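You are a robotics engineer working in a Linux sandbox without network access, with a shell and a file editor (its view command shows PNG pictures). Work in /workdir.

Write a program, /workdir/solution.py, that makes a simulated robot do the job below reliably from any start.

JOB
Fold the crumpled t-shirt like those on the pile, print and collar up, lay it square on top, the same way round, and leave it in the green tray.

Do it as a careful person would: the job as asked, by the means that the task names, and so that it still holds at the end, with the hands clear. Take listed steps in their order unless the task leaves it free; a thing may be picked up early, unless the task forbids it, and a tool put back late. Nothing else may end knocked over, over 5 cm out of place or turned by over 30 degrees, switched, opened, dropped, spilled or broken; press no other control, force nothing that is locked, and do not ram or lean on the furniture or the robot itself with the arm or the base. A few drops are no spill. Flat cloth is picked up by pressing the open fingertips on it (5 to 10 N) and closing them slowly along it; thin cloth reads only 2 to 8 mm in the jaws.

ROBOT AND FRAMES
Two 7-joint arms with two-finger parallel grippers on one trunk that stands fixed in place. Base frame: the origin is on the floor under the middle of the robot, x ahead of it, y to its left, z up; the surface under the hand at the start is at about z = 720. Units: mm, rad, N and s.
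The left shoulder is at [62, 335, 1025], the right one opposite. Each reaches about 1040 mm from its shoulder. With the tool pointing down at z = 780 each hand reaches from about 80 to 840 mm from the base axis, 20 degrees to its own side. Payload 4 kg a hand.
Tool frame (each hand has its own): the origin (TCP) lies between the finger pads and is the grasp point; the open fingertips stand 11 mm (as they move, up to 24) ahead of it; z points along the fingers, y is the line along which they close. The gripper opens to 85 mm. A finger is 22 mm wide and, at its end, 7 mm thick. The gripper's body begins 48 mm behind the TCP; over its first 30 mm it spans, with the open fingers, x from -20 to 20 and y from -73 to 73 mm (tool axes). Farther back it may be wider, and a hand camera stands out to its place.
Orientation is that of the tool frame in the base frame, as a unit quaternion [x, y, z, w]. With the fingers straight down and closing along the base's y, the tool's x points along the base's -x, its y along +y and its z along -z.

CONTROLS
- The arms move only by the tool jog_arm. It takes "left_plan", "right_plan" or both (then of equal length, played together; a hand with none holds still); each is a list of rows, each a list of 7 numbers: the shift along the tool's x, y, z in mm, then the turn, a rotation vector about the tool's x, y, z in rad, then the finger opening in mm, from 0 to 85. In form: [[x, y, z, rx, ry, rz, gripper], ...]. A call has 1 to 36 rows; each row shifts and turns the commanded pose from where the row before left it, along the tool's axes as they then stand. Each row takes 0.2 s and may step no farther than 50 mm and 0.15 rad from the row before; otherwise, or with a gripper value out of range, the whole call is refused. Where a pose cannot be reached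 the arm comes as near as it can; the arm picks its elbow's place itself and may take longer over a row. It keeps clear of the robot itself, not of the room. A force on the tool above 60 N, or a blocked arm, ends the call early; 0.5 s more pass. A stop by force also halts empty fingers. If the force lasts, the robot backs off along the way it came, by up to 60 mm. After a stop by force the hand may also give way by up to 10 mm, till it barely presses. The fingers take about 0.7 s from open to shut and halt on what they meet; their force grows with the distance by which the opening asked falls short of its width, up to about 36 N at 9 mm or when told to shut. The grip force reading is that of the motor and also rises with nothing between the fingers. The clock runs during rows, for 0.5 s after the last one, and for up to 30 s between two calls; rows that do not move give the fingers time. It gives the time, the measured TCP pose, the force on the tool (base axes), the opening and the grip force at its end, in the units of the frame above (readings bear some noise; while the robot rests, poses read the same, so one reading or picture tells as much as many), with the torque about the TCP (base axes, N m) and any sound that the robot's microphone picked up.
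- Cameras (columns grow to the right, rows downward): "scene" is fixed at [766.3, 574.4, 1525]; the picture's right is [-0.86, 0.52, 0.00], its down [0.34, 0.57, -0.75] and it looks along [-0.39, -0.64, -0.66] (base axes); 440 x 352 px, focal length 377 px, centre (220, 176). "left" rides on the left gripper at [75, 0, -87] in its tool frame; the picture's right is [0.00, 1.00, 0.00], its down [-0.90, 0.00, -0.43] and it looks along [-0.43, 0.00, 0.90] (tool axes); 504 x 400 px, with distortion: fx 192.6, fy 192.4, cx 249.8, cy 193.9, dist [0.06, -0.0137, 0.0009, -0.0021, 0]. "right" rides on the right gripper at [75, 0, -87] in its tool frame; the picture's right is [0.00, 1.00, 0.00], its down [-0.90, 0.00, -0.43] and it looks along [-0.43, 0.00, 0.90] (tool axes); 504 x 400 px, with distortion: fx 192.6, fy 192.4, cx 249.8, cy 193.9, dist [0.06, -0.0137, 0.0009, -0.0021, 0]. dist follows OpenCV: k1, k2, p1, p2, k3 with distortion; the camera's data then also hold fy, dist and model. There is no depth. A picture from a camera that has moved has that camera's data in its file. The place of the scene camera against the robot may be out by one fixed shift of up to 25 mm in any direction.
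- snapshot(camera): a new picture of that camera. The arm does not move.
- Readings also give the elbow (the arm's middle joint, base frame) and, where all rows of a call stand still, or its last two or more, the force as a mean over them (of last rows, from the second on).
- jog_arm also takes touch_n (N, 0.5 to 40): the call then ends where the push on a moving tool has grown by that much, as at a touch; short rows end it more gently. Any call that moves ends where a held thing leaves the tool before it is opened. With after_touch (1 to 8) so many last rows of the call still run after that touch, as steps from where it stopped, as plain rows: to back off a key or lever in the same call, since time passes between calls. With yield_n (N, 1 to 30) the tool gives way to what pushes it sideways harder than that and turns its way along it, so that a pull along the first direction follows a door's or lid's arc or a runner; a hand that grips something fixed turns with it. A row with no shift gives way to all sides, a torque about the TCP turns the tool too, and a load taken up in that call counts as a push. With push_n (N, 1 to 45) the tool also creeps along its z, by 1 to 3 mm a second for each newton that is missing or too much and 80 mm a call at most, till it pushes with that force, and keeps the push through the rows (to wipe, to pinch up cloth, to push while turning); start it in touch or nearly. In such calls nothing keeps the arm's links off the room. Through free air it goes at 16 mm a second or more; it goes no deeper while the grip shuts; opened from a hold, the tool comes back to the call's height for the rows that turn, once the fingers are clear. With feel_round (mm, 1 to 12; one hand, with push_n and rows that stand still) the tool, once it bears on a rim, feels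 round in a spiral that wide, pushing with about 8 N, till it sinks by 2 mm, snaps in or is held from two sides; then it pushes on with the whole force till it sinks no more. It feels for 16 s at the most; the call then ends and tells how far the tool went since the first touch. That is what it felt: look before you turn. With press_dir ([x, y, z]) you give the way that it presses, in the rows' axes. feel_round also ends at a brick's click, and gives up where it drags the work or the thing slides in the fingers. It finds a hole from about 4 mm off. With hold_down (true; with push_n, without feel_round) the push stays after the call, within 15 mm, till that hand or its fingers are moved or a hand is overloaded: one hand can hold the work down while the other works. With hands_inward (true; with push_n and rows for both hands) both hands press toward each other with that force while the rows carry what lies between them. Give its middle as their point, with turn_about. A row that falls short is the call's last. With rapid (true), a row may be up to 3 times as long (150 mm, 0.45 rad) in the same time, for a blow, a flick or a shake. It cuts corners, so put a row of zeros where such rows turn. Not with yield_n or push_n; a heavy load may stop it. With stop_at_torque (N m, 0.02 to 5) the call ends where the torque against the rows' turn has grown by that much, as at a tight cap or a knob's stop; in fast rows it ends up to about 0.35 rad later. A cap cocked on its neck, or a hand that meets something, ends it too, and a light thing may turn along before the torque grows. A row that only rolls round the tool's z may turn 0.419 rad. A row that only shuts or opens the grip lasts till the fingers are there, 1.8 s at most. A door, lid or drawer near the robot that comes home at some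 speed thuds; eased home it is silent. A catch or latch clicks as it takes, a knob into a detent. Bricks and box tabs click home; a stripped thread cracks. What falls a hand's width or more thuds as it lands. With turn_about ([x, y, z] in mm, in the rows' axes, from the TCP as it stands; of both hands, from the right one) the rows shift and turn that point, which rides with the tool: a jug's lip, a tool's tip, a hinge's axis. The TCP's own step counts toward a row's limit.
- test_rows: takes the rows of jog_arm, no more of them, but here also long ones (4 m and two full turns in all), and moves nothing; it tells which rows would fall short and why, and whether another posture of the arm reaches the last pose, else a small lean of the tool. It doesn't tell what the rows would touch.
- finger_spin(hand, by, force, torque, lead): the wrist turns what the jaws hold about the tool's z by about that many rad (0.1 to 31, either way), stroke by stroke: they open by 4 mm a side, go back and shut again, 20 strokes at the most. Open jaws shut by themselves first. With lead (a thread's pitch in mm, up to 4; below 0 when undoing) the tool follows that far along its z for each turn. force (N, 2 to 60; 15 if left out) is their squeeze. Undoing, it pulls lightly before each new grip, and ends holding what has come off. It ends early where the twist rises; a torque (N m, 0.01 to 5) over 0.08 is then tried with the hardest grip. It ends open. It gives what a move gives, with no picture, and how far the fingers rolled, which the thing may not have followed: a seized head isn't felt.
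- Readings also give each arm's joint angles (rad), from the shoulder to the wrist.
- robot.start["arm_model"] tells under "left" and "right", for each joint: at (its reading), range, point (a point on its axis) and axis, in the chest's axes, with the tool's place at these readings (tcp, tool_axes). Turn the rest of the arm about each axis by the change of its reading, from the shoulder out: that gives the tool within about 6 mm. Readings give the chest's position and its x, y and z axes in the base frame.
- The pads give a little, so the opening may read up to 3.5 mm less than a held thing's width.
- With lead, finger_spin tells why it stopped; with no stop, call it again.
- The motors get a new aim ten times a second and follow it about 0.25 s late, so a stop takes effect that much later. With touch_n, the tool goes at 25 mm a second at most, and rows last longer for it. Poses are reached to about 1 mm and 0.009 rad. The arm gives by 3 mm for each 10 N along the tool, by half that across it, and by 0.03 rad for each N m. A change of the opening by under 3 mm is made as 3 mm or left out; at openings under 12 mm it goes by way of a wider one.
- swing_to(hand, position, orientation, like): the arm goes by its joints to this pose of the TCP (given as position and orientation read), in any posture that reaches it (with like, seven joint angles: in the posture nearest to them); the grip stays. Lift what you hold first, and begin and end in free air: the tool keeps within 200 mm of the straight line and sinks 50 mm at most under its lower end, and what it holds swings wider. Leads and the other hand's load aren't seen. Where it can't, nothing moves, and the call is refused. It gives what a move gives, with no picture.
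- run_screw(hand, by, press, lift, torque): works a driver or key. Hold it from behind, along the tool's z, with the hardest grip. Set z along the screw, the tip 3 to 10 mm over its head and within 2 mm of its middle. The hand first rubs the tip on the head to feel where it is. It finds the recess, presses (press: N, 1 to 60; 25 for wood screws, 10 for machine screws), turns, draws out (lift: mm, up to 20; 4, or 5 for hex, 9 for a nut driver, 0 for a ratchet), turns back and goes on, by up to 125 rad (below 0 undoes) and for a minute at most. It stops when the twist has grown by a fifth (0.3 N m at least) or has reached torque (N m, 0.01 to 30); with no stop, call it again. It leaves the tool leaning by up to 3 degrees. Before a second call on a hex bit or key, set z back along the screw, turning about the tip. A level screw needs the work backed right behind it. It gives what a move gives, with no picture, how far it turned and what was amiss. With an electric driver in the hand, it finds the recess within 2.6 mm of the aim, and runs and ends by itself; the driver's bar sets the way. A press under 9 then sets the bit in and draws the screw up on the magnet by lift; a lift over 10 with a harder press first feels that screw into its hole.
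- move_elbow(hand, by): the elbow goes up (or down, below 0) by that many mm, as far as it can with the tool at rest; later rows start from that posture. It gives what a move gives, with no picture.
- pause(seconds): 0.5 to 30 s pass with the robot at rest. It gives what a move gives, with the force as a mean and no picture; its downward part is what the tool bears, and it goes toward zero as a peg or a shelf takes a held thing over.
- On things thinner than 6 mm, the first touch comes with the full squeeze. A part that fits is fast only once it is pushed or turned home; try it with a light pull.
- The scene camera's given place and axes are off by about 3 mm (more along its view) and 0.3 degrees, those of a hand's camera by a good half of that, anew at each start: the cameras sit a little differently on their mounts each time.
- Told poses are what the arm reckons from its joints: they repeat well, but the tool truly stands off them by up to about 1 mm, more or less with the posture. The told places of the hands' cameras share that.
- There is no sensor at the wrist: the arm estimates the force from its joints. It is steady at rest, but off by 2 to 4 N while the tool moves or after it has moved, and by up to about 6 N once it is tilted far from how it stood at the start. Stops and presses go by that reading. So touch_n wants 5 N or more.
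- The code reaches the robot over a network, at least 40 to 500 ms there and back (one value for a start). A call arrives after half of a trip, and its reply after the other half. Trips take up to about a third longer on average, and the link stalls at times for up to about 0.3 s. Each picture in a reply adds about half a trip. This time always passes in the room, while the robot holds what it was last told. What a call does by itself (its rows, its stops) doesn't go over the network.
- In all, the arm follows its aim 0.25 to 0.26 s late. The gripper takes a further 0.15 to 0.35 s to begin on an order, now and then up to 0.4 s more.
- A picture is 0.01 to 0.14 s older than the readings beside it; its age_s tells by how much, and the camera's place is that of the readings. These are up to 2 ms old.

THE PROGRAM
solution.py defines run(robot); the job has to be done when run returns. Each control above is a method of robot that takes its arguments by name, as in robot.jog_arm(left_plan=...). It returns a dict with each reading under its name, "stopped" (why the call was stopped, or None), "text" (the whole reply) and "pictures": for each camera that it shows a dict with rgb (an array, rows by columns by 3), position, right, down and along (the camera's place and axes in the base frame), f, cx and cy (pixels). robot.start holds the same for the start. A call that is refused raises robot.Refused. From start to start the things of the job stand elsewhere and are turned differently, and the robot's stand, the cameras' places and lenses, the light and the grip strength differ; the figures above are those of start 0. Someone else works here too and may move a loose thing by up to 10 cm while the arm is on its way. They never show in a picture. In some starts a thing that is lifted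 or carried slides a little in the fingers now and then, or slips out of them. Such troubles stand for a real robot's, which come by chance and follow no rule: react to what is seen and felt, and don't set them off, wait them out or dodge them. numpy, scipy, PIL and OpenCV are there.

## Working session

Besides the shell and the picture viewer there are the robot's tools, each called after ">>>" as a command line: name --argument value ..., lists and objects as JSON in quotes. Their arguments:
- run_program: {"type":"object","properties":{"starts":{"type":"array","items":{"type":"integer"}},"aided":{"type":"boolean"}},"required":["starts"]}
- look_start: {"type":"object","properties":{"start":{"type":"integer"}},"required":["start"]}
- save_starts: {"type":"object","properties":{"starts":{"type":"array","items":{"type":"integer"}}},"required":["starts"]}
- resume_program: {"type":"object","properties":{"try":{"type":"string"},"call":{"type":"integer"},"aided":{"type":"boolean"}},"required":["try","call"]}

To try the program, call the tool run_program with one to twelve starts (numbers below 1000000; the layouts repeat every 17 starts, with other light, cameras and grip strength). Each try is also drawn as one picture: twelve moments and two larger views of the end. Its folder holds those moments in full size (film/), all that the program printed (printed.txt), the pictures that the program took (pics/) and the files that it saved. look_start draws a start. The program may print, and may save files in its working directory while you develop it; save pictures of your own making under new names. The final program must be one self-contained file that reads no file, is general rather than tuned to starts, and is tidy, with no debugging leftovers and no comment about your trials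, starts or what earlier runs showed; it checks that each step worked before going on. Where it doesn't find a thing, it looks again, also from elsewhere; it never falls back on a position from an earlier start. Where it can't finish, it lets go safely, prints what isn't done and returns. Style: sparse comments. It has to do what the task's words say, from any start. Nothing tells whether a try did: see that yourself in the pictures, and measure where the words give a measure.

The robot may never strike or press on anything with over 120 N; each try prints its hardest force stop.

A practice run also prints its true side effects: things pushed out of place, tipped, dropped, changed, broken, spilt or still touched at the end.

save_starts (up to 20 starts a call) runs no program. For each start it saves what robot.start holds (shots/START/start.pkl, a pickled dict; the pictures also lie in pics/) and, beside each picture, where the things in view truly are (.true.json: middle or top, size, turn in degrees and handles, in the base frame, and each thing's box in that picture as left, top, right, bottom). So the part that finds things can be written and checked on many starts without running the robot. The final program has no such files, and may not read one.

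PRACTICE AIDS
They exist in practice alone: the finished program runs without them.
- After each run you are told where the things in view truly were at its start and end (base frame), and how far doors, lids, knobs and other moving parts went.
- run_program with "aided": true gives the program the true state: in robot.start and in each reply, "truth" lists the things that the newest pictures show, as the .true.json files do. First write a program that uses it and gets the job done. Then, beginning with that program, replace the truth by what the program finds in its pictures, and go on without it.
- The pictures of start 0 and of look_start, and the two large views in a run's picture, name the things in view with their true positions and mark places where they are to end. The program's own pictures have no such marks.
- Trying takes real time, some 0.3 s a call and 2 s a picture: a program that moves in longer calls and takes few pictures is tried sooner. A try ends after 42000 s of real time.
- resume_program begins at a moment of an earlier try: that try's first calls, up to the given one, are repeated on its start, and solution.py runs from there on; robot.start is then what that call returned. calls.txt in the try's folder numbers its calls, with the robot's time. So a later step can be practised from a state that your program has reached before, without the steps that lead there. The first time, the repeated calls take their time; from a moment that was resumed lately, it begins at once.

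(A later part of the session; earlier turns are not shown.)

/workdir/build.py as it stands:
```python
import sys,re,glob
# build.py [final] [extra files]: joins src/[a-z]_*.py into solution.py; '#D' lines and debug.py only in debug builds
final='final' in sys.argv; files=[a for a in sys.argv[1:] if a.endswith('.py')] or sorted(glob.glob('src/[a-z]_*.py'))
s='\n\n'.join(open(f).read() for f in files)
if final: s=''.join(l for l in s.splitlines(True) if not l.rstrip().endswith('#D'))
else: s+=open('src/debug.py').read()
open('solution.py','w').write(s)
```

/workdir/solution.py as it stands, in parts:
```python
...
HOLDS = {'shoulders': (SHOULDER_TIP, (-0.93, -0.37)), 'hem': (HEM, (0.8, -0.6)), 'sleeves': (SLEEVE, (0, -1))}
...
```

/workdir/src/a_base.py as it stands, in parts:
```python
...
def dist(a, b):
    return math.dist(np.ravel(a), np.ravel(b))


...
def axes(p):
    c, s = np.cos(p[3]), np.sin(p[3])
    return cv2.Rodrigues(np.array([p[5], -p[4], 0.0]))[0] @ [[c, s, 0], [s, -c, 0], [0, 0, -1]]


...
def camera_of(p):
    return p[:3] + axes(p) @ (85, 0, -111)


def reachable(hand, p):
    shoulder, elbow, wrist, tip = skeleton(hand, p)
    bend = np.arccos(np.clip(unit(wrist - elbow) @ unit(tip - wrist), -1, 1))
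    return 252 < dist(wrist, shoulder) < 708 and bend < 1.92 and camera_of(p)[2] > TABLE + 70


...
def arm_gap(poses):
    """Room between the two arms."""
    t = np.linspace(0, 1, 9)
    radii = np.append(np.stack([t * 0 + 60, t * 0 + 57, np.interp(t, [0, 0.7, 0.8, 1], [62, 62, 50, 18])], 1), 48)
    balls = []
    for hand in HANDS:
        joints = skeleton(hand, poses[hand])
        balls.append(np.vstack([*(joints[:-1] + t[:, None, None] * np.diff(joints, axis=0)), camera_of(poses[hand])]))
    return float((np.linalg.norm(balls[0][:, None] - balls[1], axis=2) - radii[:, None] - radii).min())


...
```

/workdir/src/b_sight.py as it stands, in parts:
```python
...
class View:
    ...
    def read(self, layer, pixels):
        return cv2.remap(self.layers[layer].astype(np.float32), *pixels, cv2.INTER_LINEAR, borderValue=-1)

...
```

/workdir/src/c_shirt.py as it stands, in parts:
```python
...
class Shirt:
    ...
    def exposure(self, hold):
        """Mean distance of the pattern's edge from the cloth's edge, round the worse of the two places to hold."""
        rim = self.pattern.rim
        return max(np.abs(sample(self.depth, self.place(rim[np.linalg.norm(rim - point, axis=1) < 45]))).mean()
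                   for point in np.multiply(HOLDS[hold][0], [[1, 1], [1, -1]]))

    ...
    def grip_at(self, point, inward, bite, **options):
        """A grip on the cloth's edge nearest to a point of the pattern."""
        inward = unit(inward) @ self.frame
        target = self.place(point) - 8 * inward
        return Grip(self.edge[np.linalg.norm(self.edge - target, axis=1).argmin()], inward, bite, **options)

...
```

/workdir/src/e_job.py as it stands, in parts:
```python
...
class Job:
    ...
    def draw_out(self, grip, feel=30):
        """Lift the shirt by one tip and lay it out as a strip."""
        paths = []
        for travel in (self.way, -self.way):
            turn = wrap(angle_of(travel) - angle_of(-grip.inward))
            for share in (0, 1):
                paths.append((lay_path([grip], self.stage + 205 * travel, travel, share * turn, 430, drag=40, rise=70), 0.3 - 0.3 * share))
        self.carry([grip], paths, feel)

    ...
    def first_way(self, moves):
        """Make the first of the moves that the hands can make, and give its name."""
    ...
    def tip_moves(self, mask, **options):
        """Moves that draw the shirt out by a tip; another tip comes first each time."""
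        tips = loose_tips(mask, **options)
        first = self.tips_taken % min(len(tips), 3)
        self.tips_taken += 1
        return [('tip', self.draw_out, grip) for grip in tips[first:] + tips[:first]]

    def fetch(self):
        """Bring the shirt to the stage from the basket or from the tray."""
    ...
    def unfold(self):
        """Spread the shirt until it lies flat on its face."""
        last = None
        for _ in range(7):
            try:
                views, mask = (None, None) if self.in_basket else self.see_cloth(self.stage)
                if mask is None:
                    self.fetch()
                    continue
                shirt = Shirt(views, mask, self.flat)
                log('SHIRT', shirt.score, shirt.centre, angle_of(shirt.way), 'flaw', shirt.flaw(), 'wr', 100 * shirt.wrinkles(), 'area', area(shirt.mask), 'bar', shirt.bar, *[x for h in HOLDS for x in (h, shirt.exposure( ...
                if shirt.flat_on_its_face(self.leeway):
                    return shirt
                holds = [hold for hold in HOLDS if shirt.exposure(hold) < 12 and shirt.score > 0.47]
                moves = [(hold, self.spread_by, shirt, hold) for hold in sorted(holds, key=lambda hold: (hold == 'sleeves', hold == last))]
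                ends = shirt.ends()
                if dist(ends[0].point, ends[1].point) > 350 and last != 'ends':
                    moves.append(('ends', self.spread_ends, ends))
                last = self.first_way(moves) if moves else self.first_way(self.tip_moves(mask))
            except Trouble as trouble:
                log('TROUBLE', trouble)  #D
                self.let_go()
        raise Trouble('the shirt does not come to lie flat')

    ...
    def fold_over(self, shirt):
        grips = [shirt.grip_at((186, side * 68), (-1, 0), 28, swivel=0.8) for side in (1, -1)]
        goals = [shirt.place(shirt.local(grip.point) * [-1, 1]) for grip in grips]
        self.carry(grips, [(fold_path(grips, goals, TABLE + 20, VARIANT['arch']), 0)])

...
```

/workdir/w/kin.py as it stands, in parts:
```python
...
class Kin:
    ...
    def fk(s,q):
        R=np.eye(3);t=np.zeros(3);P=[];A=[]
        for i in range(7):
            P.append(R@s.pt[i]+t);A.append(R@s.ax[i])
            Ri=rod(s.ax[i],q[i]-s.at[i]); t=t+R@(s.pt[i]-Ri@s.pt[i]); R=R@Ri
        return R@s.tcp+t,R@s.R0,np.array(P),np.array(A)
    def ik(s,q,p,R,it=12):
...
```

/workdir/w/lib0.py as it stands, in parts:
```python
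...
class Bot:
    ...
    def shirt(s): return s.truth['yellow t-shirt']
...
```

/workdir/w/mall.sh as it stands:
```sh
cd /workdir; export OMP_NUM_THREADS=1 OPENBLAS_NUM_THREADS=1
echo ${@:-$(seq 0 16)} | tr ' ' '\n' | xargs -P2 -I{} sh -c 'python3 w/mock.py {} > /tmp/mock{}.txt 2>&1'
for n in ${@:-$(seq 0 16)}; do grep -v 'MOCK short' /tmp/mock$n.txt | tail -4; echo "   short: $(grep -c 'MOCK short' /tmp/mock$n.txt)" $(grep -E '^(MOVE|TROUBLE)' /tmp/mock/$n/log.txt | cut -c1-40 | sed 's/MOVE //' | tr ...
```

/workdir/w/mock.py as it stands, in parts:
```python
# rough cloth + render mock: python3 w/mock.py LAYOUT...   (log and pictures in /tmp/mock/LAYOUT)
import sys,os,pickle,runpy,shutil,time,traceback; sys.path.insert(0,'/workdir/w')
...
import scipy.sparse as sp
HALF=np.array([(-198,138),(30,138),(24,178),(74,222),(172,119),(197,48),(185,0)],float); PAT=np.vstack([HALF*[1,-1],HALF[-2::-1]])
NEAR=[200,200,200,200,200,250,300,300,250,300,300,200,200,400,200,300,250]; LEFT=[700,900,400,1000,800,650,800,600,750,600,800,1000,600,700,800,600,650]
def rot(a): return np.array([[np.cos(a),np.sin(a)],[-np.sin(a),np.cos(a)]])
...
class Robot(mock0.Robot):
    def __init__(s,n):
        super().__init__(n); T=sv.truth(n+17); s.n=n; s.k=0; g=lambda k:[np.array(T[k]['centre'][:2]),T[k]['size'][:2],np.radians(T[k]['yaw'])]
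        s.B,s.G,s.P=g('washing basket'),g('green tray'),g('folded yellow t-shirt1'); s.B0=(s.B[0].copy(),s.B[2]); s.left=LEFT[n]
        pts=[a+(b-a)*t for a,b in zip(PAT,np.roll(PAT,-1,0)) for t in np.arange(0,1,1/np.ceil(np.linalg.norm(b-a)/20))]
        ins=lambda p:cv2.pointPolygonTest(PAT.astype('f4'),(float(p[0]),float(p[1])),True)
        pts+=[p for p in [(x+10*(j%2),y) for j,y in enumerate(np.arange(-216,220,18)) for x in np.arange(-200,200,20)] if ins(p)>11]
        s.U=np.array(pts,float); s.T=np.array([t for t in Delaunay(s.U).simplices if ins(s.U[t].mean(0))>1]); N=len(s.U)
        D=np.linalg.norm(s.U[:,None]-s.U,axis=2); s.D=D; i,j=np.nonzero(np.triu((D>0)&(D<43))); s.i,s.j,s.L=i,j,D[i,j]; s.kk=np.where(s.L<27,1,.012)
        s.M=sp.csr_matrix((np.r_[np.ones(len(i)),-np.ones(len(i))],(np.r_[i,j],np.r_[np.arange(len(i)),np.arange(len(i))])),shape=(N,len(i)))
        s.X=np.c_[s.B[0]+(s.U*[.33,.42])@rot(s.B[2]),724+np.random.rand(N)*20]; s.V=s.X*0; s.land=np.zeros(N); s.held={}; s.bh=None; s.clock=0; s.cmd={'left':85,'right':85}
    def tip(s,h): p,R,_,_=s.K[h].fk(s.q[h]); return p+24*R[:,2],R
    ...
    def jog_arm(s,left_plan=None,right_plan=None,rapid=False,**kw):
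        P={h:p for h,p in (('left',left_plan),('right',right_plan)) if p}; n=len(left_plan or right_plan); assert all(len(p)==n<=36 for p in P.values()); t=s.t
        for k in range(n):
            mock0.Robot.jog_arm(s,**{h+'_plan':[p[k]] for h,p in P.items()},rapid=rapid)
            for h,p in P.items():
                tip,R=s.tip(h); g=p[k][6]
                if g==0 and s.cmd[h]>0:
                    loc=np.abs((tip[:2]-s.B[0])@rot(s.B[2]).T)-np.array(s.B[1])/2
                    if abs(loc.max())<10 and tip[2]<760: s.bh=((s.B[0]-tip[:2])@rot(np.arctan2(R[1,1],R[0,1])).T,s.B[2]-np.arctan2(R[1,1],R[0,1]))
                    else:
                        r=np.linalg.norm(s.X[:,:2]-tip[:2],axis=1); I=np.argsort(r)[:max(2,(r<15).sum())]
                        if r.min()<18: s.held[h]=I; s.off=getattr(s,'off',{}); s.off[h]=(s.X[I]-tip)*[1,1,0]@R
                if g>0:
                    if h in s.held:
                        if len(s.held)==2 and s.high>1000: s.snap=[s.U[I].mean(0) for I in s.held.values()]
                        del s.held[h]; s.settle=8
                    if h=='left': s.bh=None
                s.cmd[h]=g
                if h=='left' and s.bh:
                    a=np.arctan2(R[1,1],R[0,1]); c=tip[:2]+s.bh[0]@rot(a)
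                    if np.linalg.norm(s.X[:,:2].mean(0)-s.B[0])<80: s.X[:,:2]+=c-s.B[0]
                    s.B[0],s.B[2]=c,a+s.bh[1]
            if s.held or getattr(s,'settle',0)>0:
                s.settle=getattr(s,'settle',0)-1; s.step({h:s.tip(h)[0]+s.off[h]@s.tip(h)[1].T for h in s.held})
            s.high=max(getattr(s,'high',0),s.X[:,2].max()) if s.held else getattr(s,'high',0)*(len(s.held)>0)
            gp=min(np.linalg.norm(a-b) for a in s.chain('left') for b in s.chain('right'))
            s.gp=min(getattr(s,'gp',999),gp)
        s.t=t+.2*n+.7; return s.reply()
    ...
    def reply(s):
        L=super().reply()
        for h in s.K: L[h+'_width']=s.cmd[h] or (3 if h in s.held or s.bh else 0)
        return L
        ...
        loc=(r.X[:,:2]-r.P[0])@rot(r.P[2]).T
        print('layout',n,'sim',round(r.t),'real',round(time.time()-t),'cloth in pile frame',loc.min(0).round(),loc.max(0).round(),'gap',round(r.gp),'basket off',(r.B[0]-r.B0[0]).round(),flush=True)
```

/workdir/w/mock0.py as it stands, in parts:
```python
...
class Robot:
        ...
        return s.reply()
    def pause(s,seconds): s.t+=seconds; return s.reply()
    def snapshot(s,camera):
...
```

```bash
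cd /workdir; python3 - <<'E'
s=open('src/e_job.py').read()
s=s.replace("""        self.tips_taken += 1
        return [('tip'""","""        return [('tip'""")
s=s.replace("""        paths = []
        for travel in (self.way, -self.way):
            turn""","""        self.tips_taken += 1
        paths = []
        for travel in (self.way, -self.way):
            turn""")
s=s.replace("last = self.first_way(moves) if moves else self.first_way(self.tip_moves(mask))","last = self.first_way(moves + self.tip_moves(mask))")
open('src/e_job.py','w').write(s)
m=open('w/mock0.py').read()
m=m.replace("    def pause(","""    def move_elbow(s,hand,by):
        K=s.K[hand]; q=s.q[hand]; p,R,P,A=K.fk(q); z0=P[3,2]
        for _ in range(60):
            p0,_,P,A=K.fk(q); J=np.vstack([np.cross(A,p0-P).T/300,A.T]); n=np.linalg.svd(J)[2][-1]
            c=[K.ik(q+d*n,p,R,2)[0] for d in (.03,-.03)]; z=[K.fk(x)[2][3,2] for x in c]
            if max(z)<=P[3,2] or P[3,2]>z0+by: break
            q=c[int(np.argmax(z))]
        s.q[hand]=q; s.t+=1.5; return s.reply()
    def swing_to(s,hand,position,orientation,like):
        json.dumps([position,orientation,like]); s.q[hand]=s.K[hand].ik(np.array(like),np.array(position),Rot.from_quat(orientation).as_matrix(),60)[0]; s.t+=4; return s.reply()
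    def pause(""")
open('w/mock0.py','w').write(m)
m=open('w/mock.py').read()
m=m.replace("HALF=np.array([(-198,138),(30,138),(24,178),(74,222),(172,119),(197,48),(185,0)],float)","HALF=np.array([(-192,141),(29,143),(29,176),(86,222),(138,158),(160,119),(194,48),(183,0)],float)")
m=m.replace("""                    loc=np.abs((tip[:2]-s.B[0])@rot(s.B[2]).T)-np.array(s.B[1])/2
                    if abs(loc.max())<10 and tip[2]<760: s.bh=((s.B[0]-tip[:2])@rot(np.arctan2(R[1,1],R[0,1])).T,s.B[2]-np.arctan2(R[1,1],R[0,1]))
                    else:""","""                    for O in (s.B,s.G):
                        loc=np.abs((tip[:2]-O[0])@rot(O[2]).T)-np.array(O[1])/2
                        if abs(loc.max())<10 and tip[2]<770: s.bh=((O[0]-tip[:2])@rot(np.arctan2(R[1,1],R[0,1])).T,O[2]-np.arctan2(R[1,1],R[0,1]),O,h)
                    if not s.bh and tip[2]<800:""")
m=m.replace("if h=='left': s.bh=None","if s.bh and h==s.bh[3]: s.bh=None")
m=m.replace("""                if h=='left' and s.bh:
                    a=np.arctan2(R[1,1],R[0,1]); c=tip[:2]+s.bh[0]@rot(a)
                    if np.linalg.norm(s.X[:,:2].mean(0)-s.B[0])<80: s.X[:,:2]+=c-s.B[0]
                    s.B[0],s.B[2]=c,a+s.bh[1]""","""                if s.bh and h==s.bh[3]:
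                    a=np.arctan2(R[1,1],R[0,1]); c=tip[:2]+s.bh[0]@rot(a); O=s.bh[2]
                    if np.linalg.norm(s.X[:,:2].mean(0)-O[0])<100: s.X[:,:2]+=c-O[0]
                    if O is s.G: s.P[0]=s.P[0]+c-O[0]
                    O[0],O[2]=c,a+s.bh[1]""")
m=m.replace("s.B0=(s.B[0].copy(),s.B[2]);","s.B0=(s.B[0].copy(),s.B[2]); s.G0=s.G[0].copy();")
m=m.replace("(r.B[0]-r.B0[0]).round(),flush","(r.B[0]-r.B0[0]).round(),(r.G[0]-r.G0).round(),'MB',__import__('resource').getrusage(0).ru_maxrss//1024,flush")
open('w/mock.py','w').write(m)
a=open('w/mall.sh').read()
a=a.replace("'^(MOVE|TROUBLE)'","'^(stage|MOVE|TROUBLE|SWING)'").replace("cut -c1-40","cut -c1-50")
open('w/mall.sh','w').write(a)
E
python3 build.py; time bash w/mall.sh
```

```text
Not done: a side fold came out crooked.
layout 0 sim 125 real 14 cloth in pile frame [-23. 287.] [330. 675.] gap 116 basket off [ 0. -0.] [0. 0.] MB 217
   short: 0 stage 70 200 460 0.00 1.57 tray 0.00 0.00,tip,ends,shoulders,hem,TROUBLE a side fold came out crooked,
Not done: a move ended early: out of reach.
layout 1 sim 157 real 17 cloth in pile frame [149. 216.] [350. 404.] gap 123 basket off [0. 0.] [ 0. -0.] MB 215
   short: 6 stage 0.00 0.00 484 24 1.57 tray -70 -260,tip,ends,tip,ends,hem,TROUBLE a move ended early: out of reach,
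Not done: the shirt does not come to lie flat.
layout 2 sim 150 real 18 cloth in pile frame [198. 509.] [652. 946.] gap 139 basket off [ 0. -0.] [0. 0.] MB 214
   short: 0 stage 0.00 -230 484 84 1.75 tray 0.00 0.00,tip,ends,tip,ends,tip,ends,shoulders,TROUBLE the shirt does not come to lie flat,
Not done: the shirt does not come to lie flat.
layout 3 sim 155 real 18 cloth in pile frame [-190.   81.] [ 96. 488.] gap 144 basket off [0. 0.] [-0.  0.] MB 211
   short: 0 stage 0.00 0.00 484 -84 1.40 tray 70 140,tip,ends,shoulders,tip,ends,tip,ends,TROUBLE the shirt does not come to lie flat,
layout 4 sim 140 real 15 cloth in pile frame [-82. -76.] [ 66. 123.] gap 147 basket off [0. 0.] [0. 0.] MB 223
   short: 0 stage 0.00 170 484 84 1.75 tray 0.00 0.00,tip,ends,shoulders,
layout 5 sim 141 real 15 cloth in pile frame [-117. -158.] [35. 52.] gap 126 basket off [-0. -0.] [0. 0.] MB 229
   short: 0 stage 0.00 110 520 -84 1.40 tray 0.00 0.00,tip,ends,shoulders,
layout 6 sim 140 real 14 cloth in pile frame [-92. -73.] [ 62. 138.] gap 144 basket off [0. 0.] [0. 0.] MB 224
   short: 0 stage 0.00 110 556 60 1.57 tray 0.00 0.00,tip,ends,shoulders,
layout 7 sim 159 real 17 cloth in pile frame [ -73. -132.] [75. 56.] gap 142 basket off [-0.  1.] [0. 0.] MB 229
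   short: 0 stage -70 350 568 96 1.92 tray 0.00 0.00,tip,ends,shoulders,hem,
Not done: the shirt does not come to lie flat.
layout 8 sim 167 real 18 cloth in pile frame [-503.   77.] [-111.  330.] gap 140 basket off [ 0. -0.] [ 0. -0.] MB 214
   short: 0 stage 0.00 140 520 84 1.75 tray 0.00 -80,tip,ends,shoulders,tip,ends,tip,ends,TROUBLE the shirt does not come to lie flat,
Not done: the shirt does not come to lie flat.
layout 9 sim 156 real 19 cloth in pile frame [-606. -230.] [-216.  -52.] gap 118 basket off [0. 0.] [0. 0.] MB 215
   short: 0 stage 140 260 556 36 1.57 tray 0.00 0.00,tip,shoulders,hem,tip,tip,tip,tip,TROUBLE the shirt does not come to lie flat,
layout 10 sim 210 real 23 cloth in pile frame [-71. -68.] [ 59. 126.] gap 91 basket off [-0. -0.] [-0. -0.] MB 226
   short: 0 stage 0.00 80 556 48 1.57 tray 0.00 -110,tip,ends,hem,ends,shoulders,hem,
Not done: the shirt does not come to lie flat.
layout 11 sim 157 real 18 cloth in pile frame [-393.   12.] [ -1. 180.] gap 112 basket off [0. 0.] [-0. -0.] MB 209
   short: 0 stage 0.00 0.00 472 72 1.75 tray 70 -200,tip,ends,tip,shoulders,tip,tip,tip,TROUBLE the shirt does not come to lie flat,
layout 12 sim 142 real 14 cloth in pile frame [-48. -72.] [ 93. 124.] gap 104 basket off [0. 0.] [0. 0.] MB 226
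   short: 0 stage 70 170 472 -84 1.40 tray 0.00 0.00,tip,ends,shoulders,
Not done: the shirt does not come to lie flat.
layout 13 sim 148 real 18 cloth in pile frame [-634.   12.] [-230.  347.] gap 102 basket off [ 0. -0.] [0. 0.] MB 209
   short: 0 stage 0.00 260 652 72 1.57 tray 0.00 0.00,tip,ends,shoulders,ends,tip,ends,shoulders,TROUBLE the shirt does not come to lie flat,
layout 14 sim 149 real 17 cloth in pile frame [-90. -74.] [ 74. 141.] gap 125 basket off [-0.  0.] [0. 0.] MB 230
   short: 0 stage 70 140 484 84 1.75 tray 0.00 0.00,tip,ends,shoulders,SWING left,
Not done: the shirt does not come to lie flat.
layout 15 sim 158 real 21 cloth in pile frame [ 480. -121.] [881.  37.] gap 191 basket off [0. 0.] [0. 0.] MB 210
   short: 0 stage 70 230 556 -60 1.57 tray 0.00 0.00,tip,ends,tip,tip,tip,tip,tip,TROUBLE the shirt does not come to lie flat,
Not done: a side fold came out crooked.
layout 16 sim 111 real 13 cloth in pile frame [-441.  285.] [-112.  683.] gap 152 basket off [ 0. -0.] [0. 0.] MB 219
   short: 0 stage 0.00 290 520 84 1.75 tray 0.00 0.00,tip,ends,shoulders,TROUBLE a side fold came out crooked,
real	2m29.794s
user	4m50.240s
sys	0m2.474s
```

```bash
cd /workdir; grep short /tmp/mock1.txt | head -8; grep -B12 TROUBLE /tmp/mock/1/log.txt | cut -c1-220; grep -h -A1 ELBOW /tmp/mock/*/log.txt | grep -c ELBOW;  python3 - <<'E'
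s=open('/workdir/src/e_job.py').read()
old=s[s.index("                holds = [hold for hold in HOLDS if shirt.exposure"):s.index("                last = self.first_way(moves + self")]
new="""                holds = sorted((hold for hold in HOLDS if shirt.exposure(hold) < 12), key=lambda hold: (hold == 'sleeves', hold == last))
                moves, ends = [(hold, self.spread_by, shirt, hold) for hold in holds], shirt.ends()
                if dist(ends[0].point, ends[1].point) > 350 and last != 'ends':
                    moves.insert(len(moves) if shirt.score > 0.5 else 0, ('ends', self.spread_ends, ends))
"""
open('/workdir/src/e_job.py','w').write(s.replace(old,new))
E
```

```text
MOCK short right 7 [415. 132. 840.] [ 1.55  0.94  1.15  1.75  1.84 -0.93 -3.05]
MOCK short right 8 [416. 165. 805.] [ 1.55  1.05  1.14  1.67  1.75 -0.95 -3.05]
MOCK short right 3 [416. 187. 766.] [ 1.55  1.16  1.13  1.62  1.65 -0.96 -3.05]
MOCK short right 13 [416. 198. 770.] [ 1.56  1.17  1.16  1.58  1.66 -0.99 -3.05]
MOCK short right 25 [414. 205. 821.] [ 1.59  1.14  1.27  1.54  1.72 -1.09 -3.05]
MOCK short right 23 [410. 213. 871.] [ 1.62  1.11  1.39  1.48  1.77 -1.21 -3.05]
 . t130.6 dt2.3 r0 n5 l[531 -160 850 -0.03 l0.20 e0 F0,0,0 w48.0 g0 el4] r[411 -146 850 -0.03 l0.50 e0 F0,0,0 w48.0 g0 el56] 
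  joints 0.71 1.08 0.01 0.63 -0.20 1.45 -0.65 | 1.18 0.32 0.57 2.42 1.22 0.11 -1.90 |
 . t132.3 dt1.7 r0 n5 l[531 -160 720 -0.03 l0.17 e0 F0,0,0 w48.0 g0 el3] r[411 -146 720 -0.03 l0.46 e0 F0,0,0 w48.0 g0 el245] 
  joints 0.74 1.28 0.03 0.61 -0.18 1.33 -0.65 | 1.42 1.03 1.03 2.47 0.89 -0.64 -1.77 |
 . t134.2 dt1.9 r0 n6 l[532 -136 720 -0.03 l0.16 e0 F0,0,0 w3.0 g0 el3] r[411 -122 720 -0.03 l0.43 e0 F0,0,0 w3.0 g0 el210] 
  joints 0.74 1.29 0.05 0.59 -0.15 1.40 -0.65 | 1.42 0.95 0.92 2.37 1.00 -0.44 -1.91 |
pinched 3 3 0 0
 . t137.3 dt3.1 r1 n12 l[542 190 740 -0.03 l0.36 e1 F0,0,0 w3.0 g0 el28] r[421 184 740 -0.03 l0.36 e1 F0,0,0 w3.0 g0 el233] 
  joints -0.00 0.91 -0.12 1.49 -0.28 0.92 0.14 | 1.53 1.14 1.10 1.65 1.65 -0.93 -3.02 |
carried 3 3
 . t139.3 dt2.0 r0 n5 l[543 225 850 -0.03 l0.36 e0 F0,0,0 w40.0 g0 el21] r[422 219 850 -0.03 l0.36 e8 F0,0,0 w40.0 g0 el261] 
  joints -0.06 0.74 -0.11 1.43 -0.26 1.17 0.13 | 1.62 1.11 1.39 1.48 1.77 -1.21 -3.05 |
TROUBLE a move ended early: out of reach
17
```

```bash
cd /workdir; python3 - <<'E'
s=open('src/a_base.py').read()
s=s.replace("return 252 < dist(wrist, shoulder) < 708","return 275 < dist(wrist, shoulder) < 708").replace("[62, 62, 50, 18])], 1), 48)","[62, 62, 50, 18])], 1), 34)").replace("axes(p) @ (85, 0, -111)","axes(p) @ (80, 0, -111)")
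open('src/a_base.py','w').write(s)
s=open('src/e_job.py').read()
s=s.replace("shirt.grip_at((186, side * 68), (-1, 0), 28, swivel=0.8)","shirt.grip_at((184, side * 74), (-1, 0), 28, swivel=0.8)")
open('src/e_job.py','w').write(s)
E
python3 build.py; bash w/mall.sh 1 4 6 12; rm -rf /tmp/variants
```

```text
layout 1 sim 159 real 19 cloth in pile frame [ -44. -116.] [89. 54.] gap 115 basket off [0. 0.] [-0. -0.] MB 224
   short: 0 stage 0.00 0.00 484 24 1.57 tray -70 -260,tip,ends,hem,hem,
layout 4 sim 142 real 16 cloth in pile frame [-60. -68.] [ 70. 134.] gap 147 basket off [0. 0.] [0. 0.] MB 224
   short: 0 stage 0.00 170 484 84 1.75 tray 0.00 0.00,tip,ends,shoulders,SWING left,
layout 6 sim 144 real 17 cloth in pile frame [ -90. -152.] [44. 55.] gap 119 basket off [0. 0.] [0. 0.] MB 230
   short: 0 stage 0.00 110 556 60 1.57 tray 0.00 0.00,tip,ends,shoulders,
layout 12 sim 143 real 16 cloth in pile frame [-56. -65.] [ 89. 114.] gap 104 basket off [0. 0.] [0. 0.] MB 225
   short: 0 stage 70 170 472 -84 1.40 tray 0.00 0.00,tip,ends,shoulders,
```

>>> run_program --starts '[51,52,53,54,55,56,58,59,60,62,64,66]' --aided true

```text
start 51: the program ran to its end; ended at 170 s after 97 calls; force stops 0; side effects: none; picture: runs/008_start51/film.png
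truly, at the start (base frame, mm): shirt tray top [645.0, -444.0, 724.0], turned 38.0 degrees; yellow t-shirt middle [432.0, 206.0, 755.0], its own corners (two of the hem, then the upper outer ends) [[421.0, 106.0, 729.0], [464.0, 188.0, 725.0], [523.0, 247.0, 730.0], [333.0, 205.0, 725.0]], the middle of its top edge [435.0, 305.0, 730.0], 22% lying open; washing basket middle [426.0, 208.0, 742.0], turned -111.0 degrees; folded yellow t-shirt middle [646.0, -452.0, 754.0], turned 39.0 degrees; folded yellow t-shirt middle [654.0, -445.0, 734.0], turned 37.0 degrees; green tray middle [645.0, -444.0, 750.0], turned 38.0 degrees
truly, at the end (base frame, mm): shirt tray top [645.0, -444.0, 724.0], turned 38.0 degrees; yellow t-shirt middle [449.0, -24.0, 730.0], its own corners (two of the hem, then the upper outer ends) [[498.0, -206.0, 735.0], [429.0, -201.0, 734.0], [417.0, 32.0, 745.0], [470.0, 43.0, 736.0]], the middle of its top edge [421.0, 91.0, 733.0], 43% lying open; folded yellow t-shirt middle [646.0, -452.0, 754.0], turned 39.0 degrees; folded yellow t-shirt middle [654.0, -445.0, 734.0], turned 37.0 degrees; green tray middle [645.0, -444.0, 750.0], turned 38.0 degrees; washing basket middle [427.0, 207.0, 742.0], turned -110.0 degrees
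Not done: a pinch came up empty.

start 52: the program ran to its end; ended at 226 s after 121 calls; force stops 0; side effects: none; picture: runs/008_start52/film.png
truly, at the start (base frame, mm): shirt tray top [728.0, -159.0, 724.0], turned 79.0 degrees; yellow t-shirt middle [376.0, 440.0, 755.0], its own corners (two of the hem, then the upper outer ends) [[383.0, 339.0, 729.0], [411.0, 428.0, 725.0], [458.0, 497.0, 730.0], [279.0, 421.0, 725.0]], the middle of its top edge [361.0, 538.0, 730.0], 23% lying open; washing basket middle [370.0, 441.0, 742.0], turned -100.0 degrees
truly, at the end (base frame, mm): shirt tray top [727.0, -162.0, 724.0], turned 79.0 degrees; yellow t-shirt middle [700.0, -170.0, 776.0], its own corners (two of the hem, then the upper outer ends) [[617.0, -229.0, 726.0], [610.0, -184.0, 730.0], [639.0, -117.0, 748.0], [625.0, -258.0, 730.0]], the middle of its top edge [642.0, -156.0, 760.0], 26% lying open; washing basket middle [370.0, 441.0, 742.0], turned -100.0 degrees

start 53: the program ran to its end; ended at 150 s after 93 calls; force stops 0; side effects: none; picture: runs/008_start53/film.png
truly, at the start (base frame, mm): shirt tray top [669.0, -712.0, 724.0], turned 41.0 degrees; yellow t-shirt middle [433.0, -100.0, 755.0], its own corners (two of the hem, then the upper outer ends) [[425.0, -200.0, 729.0], [465.0, -117.0, 725.0], [522.0, -56.0, 730.0], [334.0, -104.0, 725.0]], the middle of its top edge [432.0, -1.0, 730.0], 23% lying open; washing basket middle [427.0, -98.0, 742.0], turned -109.0 degrees
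truly, at the end (base frame, mm): shirt tray top [669.0, -712.0, 724.0], turned 41.0 degrees; yellow t-shirt middle [483.0, 122.0, 729.0], its own corners (two of the hem, then the upper outer ends) [[566.0, -3.0, 756.0], [513.0, 32.0, 735.0], [489.0, 191.0, 727.0], [492.0, 174.0, 742.0]], the middle of its top edge [442.0, 286.0, 722.0], 46% lying open
Not done: a pinch came up empty.

start 54: the program ran to its end; ended at 201 s after 111 calls; force stops 0; side effects: none; picture: runs/008_start54/film.png
truly, at the start (base frame, mm): shirt tray top [613.0, 201.0, 724.0], turned 155.0 degrees; yellow t-shirt middle [404.0, 549.0, 755.0], its own corners (two of the hem, then the upper outer ends) [[431.0, 452.0, 729.0], [440.0, 544.0, 725.0], [473.0, 621.0, 730.0], [312.0, 512.0, 725.0]], the middle of its top edge [369.0, 642.0, 730.0], 22% lying open; washing basket middle [397.0, 549.0, 742.0], turned -89.0 degrees; folded yellow t-shirt middle [620.0, 205.0, 754.0], turned 156.0 degrees; folded yellow t-shirt middle [611.0, 207.0, 734.0], turned 154.0 degrees; green tray middle [613.0, 201.0, 750.0], turned 155.0 degrees
truly, at the end (base frame, mm): shirt tray top [614.0, 204.0, 724.0], turned 155.0 degrees; yellow t-shirt middle [469.0, -77.0, 728.0], its own corners (two of the hem, then the upper outer ends) [[483.0, -275.0, 735.0], [412.0, -265.0, 741.0], [452.0, 5.0, 733.0], [475.0, 25.0, 760.0]], the middle of its top edge [487.0, 85.0, 731.0], 48% lying open; washing basket middle [397.0, 549.0, 742.0], turned -89.0 degrees; folded yellow t-shirt middle [621.0, 209.0, 754.0], turned 156.0 degrees; folded yellow t-shirt middle [612.0, 210.0, 734.0], turned 154.0 degrees; green tray middle [614.0, 204.0, 750.0], turned 155.0 degrees
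Not done: a pinch came up empty.

start 55: the program ran to its end; ended at 156 s after 98 calls; force stops 0; side effects: none; picture: runs/008_start55/film.png
truly, at the start (base frame, mm): shirt tray top [681.0, -376.0, 724.0], turned 16.0 degrees; yellow t-shirt middle [440.0, 353.0, 755.0], its own corners (two of the hem, then the upper outer ends) [[433.0, 253.0, 729.0], [473.0, 337.0, 725.0], [529.0, 398.0, 730.0], [341.0, 349.0, 725.0]], the middle of its top edge [439.0, 453.0, 730.0], 22% lying open; washing basket middle [434.0, 355.0, 742.0], turned -108.0 degrees; folded yellow t-shirt middle [679.0, -384.0, 754.0], turned 17.0 degrees; folded yellow t-shirt middle [680.0, -377.0, 734.0], turned 14.0 degrees; green tray middle [681.0, -376.0, 750.0], turned 16.0 degrees
truly, at the end (base frame, mm): shirt tray top [681.0, -376.0, 724.0], turned 16.0 degrees; yellow t-shirt middle [490.0, 42.0, 735.0], its own corners (two of the hem, then the upper outer ends) [[534.0, -43.0, 734.0], [460.0, -68.0, 738.0], [486.0, 88.0, 743.0], [556.0, 73.0, 729.0]], the middle of its top edge [492.0, -49.0, 727.0], 30% lying open; washing basket middle [436.0, 356.0, 742.0], turned -108.0 degrees; folded yellow t-shirt middle [679.0, -384.0, 754.0], turned 17.0 degrees; folded yellow t-shirt middle [680.0, -377.0, 734.0], turned 14.0 degrees; green tray middle [681.0, -376.0, 750.0], turned 16.0 degrees
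Not done: the hands cannot make the move.

start 56: the program ran to its end; ended at 186 s after 106 calls; force stops 0; side effects: none; picture: runs/008_start56/film.png
truly, at the start (base frame, mm): shirt tray top [706.0, -485.0, 724.0], turned -71.0 degrees; yellow t-shirt middle [451.0, 217.0, 755.0], its own corners (two of the hem, then the upper outer ends) [[457.0, 116.0, 729.0], [485.0, 205.0, 725.0], [533.0, 273.0, 730.0], [353.0, 199.0, 725.0]], the middle of its top edge [436.0, 315.0, 730.0], 23% lying open; folded yellow t-shirt middle [699.0, -484.0, 754.0], turned -69.0 degrees; washing basket middle [444.0, 218.0, 742.0], turned -101.0 degrees; folded yellow t-shirt middle [706.0, -484.0, 734.0], turned -72.0 degrees; green tray middle [706.0, -485.0, 750.0], turned -71.0 degrees
truly, at the end (base frame, mm): yellow t-shirt middle [518.0, -92.0, 728.0], its own corners (two of the hem, then the upper outer ends) [[514.0, 88.0, 735.0], [580.0, 87.0, 730.0], [547.0, -182.0, 743.0], [476.0, -158.0, 737.0]], the middle of its top edge [491.0, -261.0, 722.0], 51% lying open; washing basket middle [443.0, 215.0, 742.0], turned -101.0 degrees; folded yellow t-shirt middle [699.0, -484.0, 754.0], turned -69.0 degrees; folded yellow t-shirt middle [706.0, -484.0, 734.0], turned -72.0 degrees; green tray middle [706.0, -485.0, 750.0], turned -71.0 degrees
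Not done: a pinch came up empty.

start 58: the program ran to its end; ended at 235 s after 127 calls; force stops 0; side effects: none; picture: runs/008_start58/film.png
truly, at the start (base frame, mm): shirt tray top [750.0, -343.0, 724.0], turned 56.0 degrees; yellow t-shirt middle [562.0, 127.0, 755.0], its own corners (two of the hem, then the upper outer ends) [[594.0, 31.0, 729.0], [598.0, 124.0, 725.0], [627.0, 202.0, 730.0], [473.0, 85.0, 725.0]], the middle of its top edge [523.0, 218.0, 730.0], 23% lying open; washing basket middle [556.0, 126.0, 742.0], turned -86.0 degrees; folded yellow t-shirt middle [753.0, -350.0, 754.0], turned 57.0 degrees; folded yellow t-shirt middle [757.0, -345.0, 734.0], turned 55.0 degrees; green tray middle [750.0, -343.0, 750.0], turned 56.0 degrees
truly, at the end (base frame, mm): yellow t-shirt middle [742.0, -347.0, 781.0], its own corners (two of the hem, then the upper outer ends) [[657.0, -310.0, 773.0], [749.0, -315.0, 766.0], [694.0, -245.0, 770.0], [757.0, -331.0, 779.0]], the middle of its top edge [669.0, -325.0, 790.0], 26% lying open; folded yellow t-shirt middle [753.0, -350.0, 754.0], turned 57.0 degrees; folded yellow t-shirt middle [757.0, -345.0, 734.0], turned 55.0 degrees; green tray middle [750.0, -343.0, 750.0], turned 56.0 degrees; washing basket middle [557.0, 127.0, 742.0], turned -86.0 degrees

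start 59: the program ran to its end; ended at 258 s after 146 calls; force stops 0; side effects: none; picture: runs/008_start59/film.png
truly, at the start (base frame, mm): shirt tray top [553.0, -288.0, 724.0], turned -66.0 degrees; yellow t-shirt middle [440.0, 339.0, 755.0], its own corners (two of the hem, then the upper outer ends) [[472.0, 244.0, 729.0], [476.0, 336.0, 725.0], [504.0, 415.0, 730.0], [350.0, 297.0, 725.0]], the middle of its top edge [400.0, 430.0, 730.0], 23% lying open; folded yellow t-shirt middle [545.0, -287.0, 754.0], turned -64.0 degrees; folded yellow t-shirt middle [552.0, -288.0, 734.0], turned -67.0 degrees; green tray middle [553.0, -288.0, 750.0], turned -66.0 degrees; washing basket middle [433.0, 338.0, 742.0], turned -86.0 degrees
truly, at the end (base frame, mm): yellow t-shirt middle [578.0, -275.0, 775.0], its own corners (two of the hem, then the upper outer ends) [[641.0, -224.0, 734.0], [650.0, -276.0, 764.0], [686.0, -291.0, 730.0], [587.0, -190.0, 749.0]], the middle of its top edge [641.0, -287.0, 778.0], 26% lying open; folded yellow t-shirt middle [516.0, -303.0, 754.0], turned -63.0 degrees; washing basket middle [433.0, 340.0, 742.0], turned -86.0 degrees; folded yellow t-shirt middle [523.0, -305.0, 734.0], turned -65.0 degrees; green tray middle [553.0, -288.0, 750.0], turned -66.0 degrees

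start 60: the program ran to its end; ended at 301 s after 140 calls; force stops 0; side effects: none; picture: runs/008_start60/film.png
truly, at the start (base frame, mm): shirt tray top [575.0, -421.0, 724.0], turned -108.0 degrees; yellow t-shirt middle [536.0, 170.0, 755.0], its own corners (two of the hem, then the upper outer ends) [[515.0, 71.0, 729.0], [565.0, 149.0, 725.0], [630.0, 202.0, 730.0], [437.0, 178.0, 725.0]], the middle of its top edge [547.0, 269.0, 730.0], 23% lying open; washing basket middle [529.0, 173.0, 742.0], turned -116.0 degrees; folded yellow t-shirt middle [570.0, -415.0, 754.0], turned -107.0 degrees; folded yellow t-shirt middle [571.0, -424.0, 734.0], turned -110.0 degrees; green tray middle [575.0, -421.0, 750.0], turned -108.0 degrees
truly, at the end (base frame, mm): yellow t-shirt middle [542.0, -412.0, 781.0], its own corners (two of the hem, then the upper outer ends) [[648.0, -390.0, 779.0], [632.0, -473.0, 777.0], [523.0, -414.0, 770.0], [542.0, -365.0, 779.0]], the middle of its top edge [637.0, -441.0, 788.0], 26% lying open; folded yellow t-shirt middle [570.0, -415.0, 754.0], turned -107.0 degrees; folded yellow t-shirt middle [571.0, -424.0, 734.0], turned -110.0 degrees; green tray middle [575.0, -421.0, 750.0], turned -108.0 degrees; washing basket middle [532.0, 175.0, 742.0], turned -117.0 degrees

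start 62: the program ran to its end; ended at 210 s after 122 calls; force stops 0; side effects: none; picture: runs/008_start62/film.png
truly, at the start (base frame, mm): shirt tray top [501.0, -169.0, 724.0], turned -63.0 degrees; yellow t-shirt middle [429.0, 493.0, 755.0], its own corners (two of the hem, then the upper outer ends) [[425.0, 392.0, 729.0], [462.0, 478.0, 725.0], [517.0, 541.0, 730.0], [330.0, 485.0, 725.0]], the middle of its top edge [424.0, 592.0, 730.0], 22% lying open; washing basket middle [423.0, 495.0, 742.0], turned -107.0 degrees; folded yellow t-shirt middle [493.0, -169.0, 754.0], turned -61.0 degrees; green tray middle [501.0, -169.0, 750.0], turned -63.0 degrees; folded yellow t-shirt middle [500.0, -171.0, 734.0], turned -64.0 degrees
truly, at the end (base frame, mm): shirt tray top [501.0, -170.0, 724.0], turned -63.0 degrees; yellow t-shirt middle [525.0, -151.0, 780.0], its own corners (two of the hem, then the upper outer ends) [[599.0, -140.0, 758.0], [608.0, -209.0, 740.0], [627.0, -131.0, 764.0], [532.0, -66.0, 742.0]], the middle of its top edge [598.0, -138.0, 770.0], 30% lying open; washing basket middle [423.0, 495.0, 742.0], turned -107.0 degrees; folded yellow t-shirt middle [493.0, -169.0, 754.0], turned -62.0 degrees; folded yellow t-shirt middle [500.0, -172.0, 734.0], turned -64.0 degrees; green tray middle [501.0, -170.0, 750.0], turned -63.0 degrees

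start 64: the program ran to its end; ended at 155 s after 97 calls; force stops 0; side effects: none; picture: runs/008_start64/film.png
truly, at the start (base frame, mm): shirt tray top [661.0, -395.0, 724.0], turned -67.0 degrees; yellow t-shirt middle [656.0, 257.0, 755.0], its own corners (two of the hem, then the upper outer ends) [[638.0, 157.0, 729.0], [686.0, 237.0, 725.0], [749.0, 291.0, 730.0], [557.0, 263.0, 725.0]], the middle of its top edge [665.0, 355.0, 730.0], 22% lying open; washing basket middle [650.0, 259.0, 742.0], turned -115.0 degrees; folded yellow t-shirt middle [654.0, -393.0, 754.0], turned -66.0 degrees; folded yellow t-shirt middle [661.0, -394.0, 734.0], turned -69.0 degrees; green tray middle [661.0, -395.0, 750.0], turned -67.0 degrees
truly, at the end (base frame, mm): shirt tray top [661.0, -395.0, 724.0], turned -67.0 degrees; yellow t-shirt middle [629.0, 23.0, 730.0], its own corners (two of the hem, then the upper outer ends) [[675.0, -162.0, 735.0], [597.0, -160.0, 733.0], [594.0, 96.0, 732.0], [665.0, 98.0, 767.0]], the middle of its top edge [623.0, 151.0, 738.0], 43% lying open; folded yellow t-shirt middle [654.0, -393.0, 754.0], turned -66.0 degrees; folded yellow t-shirt middle [661.0, -394.0, 734.0], turned -69.0 degrees; green tray middle [661.0, -395.0, 750.0], turned -67.0 degrees; washing basket middle [652.0, 262.0, 742.0], turned -115.0 degrees
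Not done: a pinch came up empty.

start 66: the program ran to its end; ended at 121 s after 76 calls; force stops 0; side effects: none; picture: runs/008_start66/film.png
truly, at the start (base frame, mm): shirt tray top [656.0, -745.0, 724.0], turned 99.0 degrees; yellow t-shirt middle [525.0, 125.0, 755.0], its own corners (two of the hem, then the upper outer ends) [[513.0, 24.0, 729.0], [557.0, 106.0, 725.0], [616.0, 165.0, 730.0], [426.0, 124.0, 725.0]], the middle of its top edge [528.0, 224.0, 730.0], 23% lying open; washing basket middle [519.0, 127.0, 742.0], turned -111.0 degrees; folded yellow t-shirt middle [663.0, -748.0, 754.0], turned 101.0 degrees; folded yellow t-shirt middle [656.0, -746.0, 734.0], turned 98.0 degrees; green tray middle [656.0, -745.0, 750.0], turned 99.0 degrees
truly, at the end (base frame, mm): shirt tray top [656.0, -745.0, 724.0], turned 99.0 degrees; yellow t-shirt middle [553.0, -117.0, 727.0], its own corners (two of the hem, then the upper outer ends) [[465.0, 29.0, 746.0], [667.0, 53.0, 722.0], [701.0, -186.0, 721.0], [381.0, -143.0, 722.0]], the middle of its top edge [532.0, -280.0, 722.0], 75% lying open; washing basket middle [519.0, 127.0, 742.0], turned -111.0 degrees
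Not done: a pinch came up empty.
```

```bash
cd /workdir; ls runs | tail -30; wc -l src/*.py solution.py
```

```text
006_start28
006_start29
006_start30
006_start31
006_start32
006_start33
007_start34
007_start35
007_start36
007_start37
007_start38
007_start39
007_start40
007_start41
007_start42
007_start44
007_start46
007_start47
008_start51
008_start52
008_start53
008_start54
008_start55
008_start56
008_start58
008_start59
008_start60
008_start62
008_start64
008_start66
   263 src/a_base.py
   219 src/b_sight.py
   141 src/c_shirt.py
   193 src/d_plan.py
    29 src/debug.py
   347 src/e_job.py
  1200 solution.py
  2392 total
```

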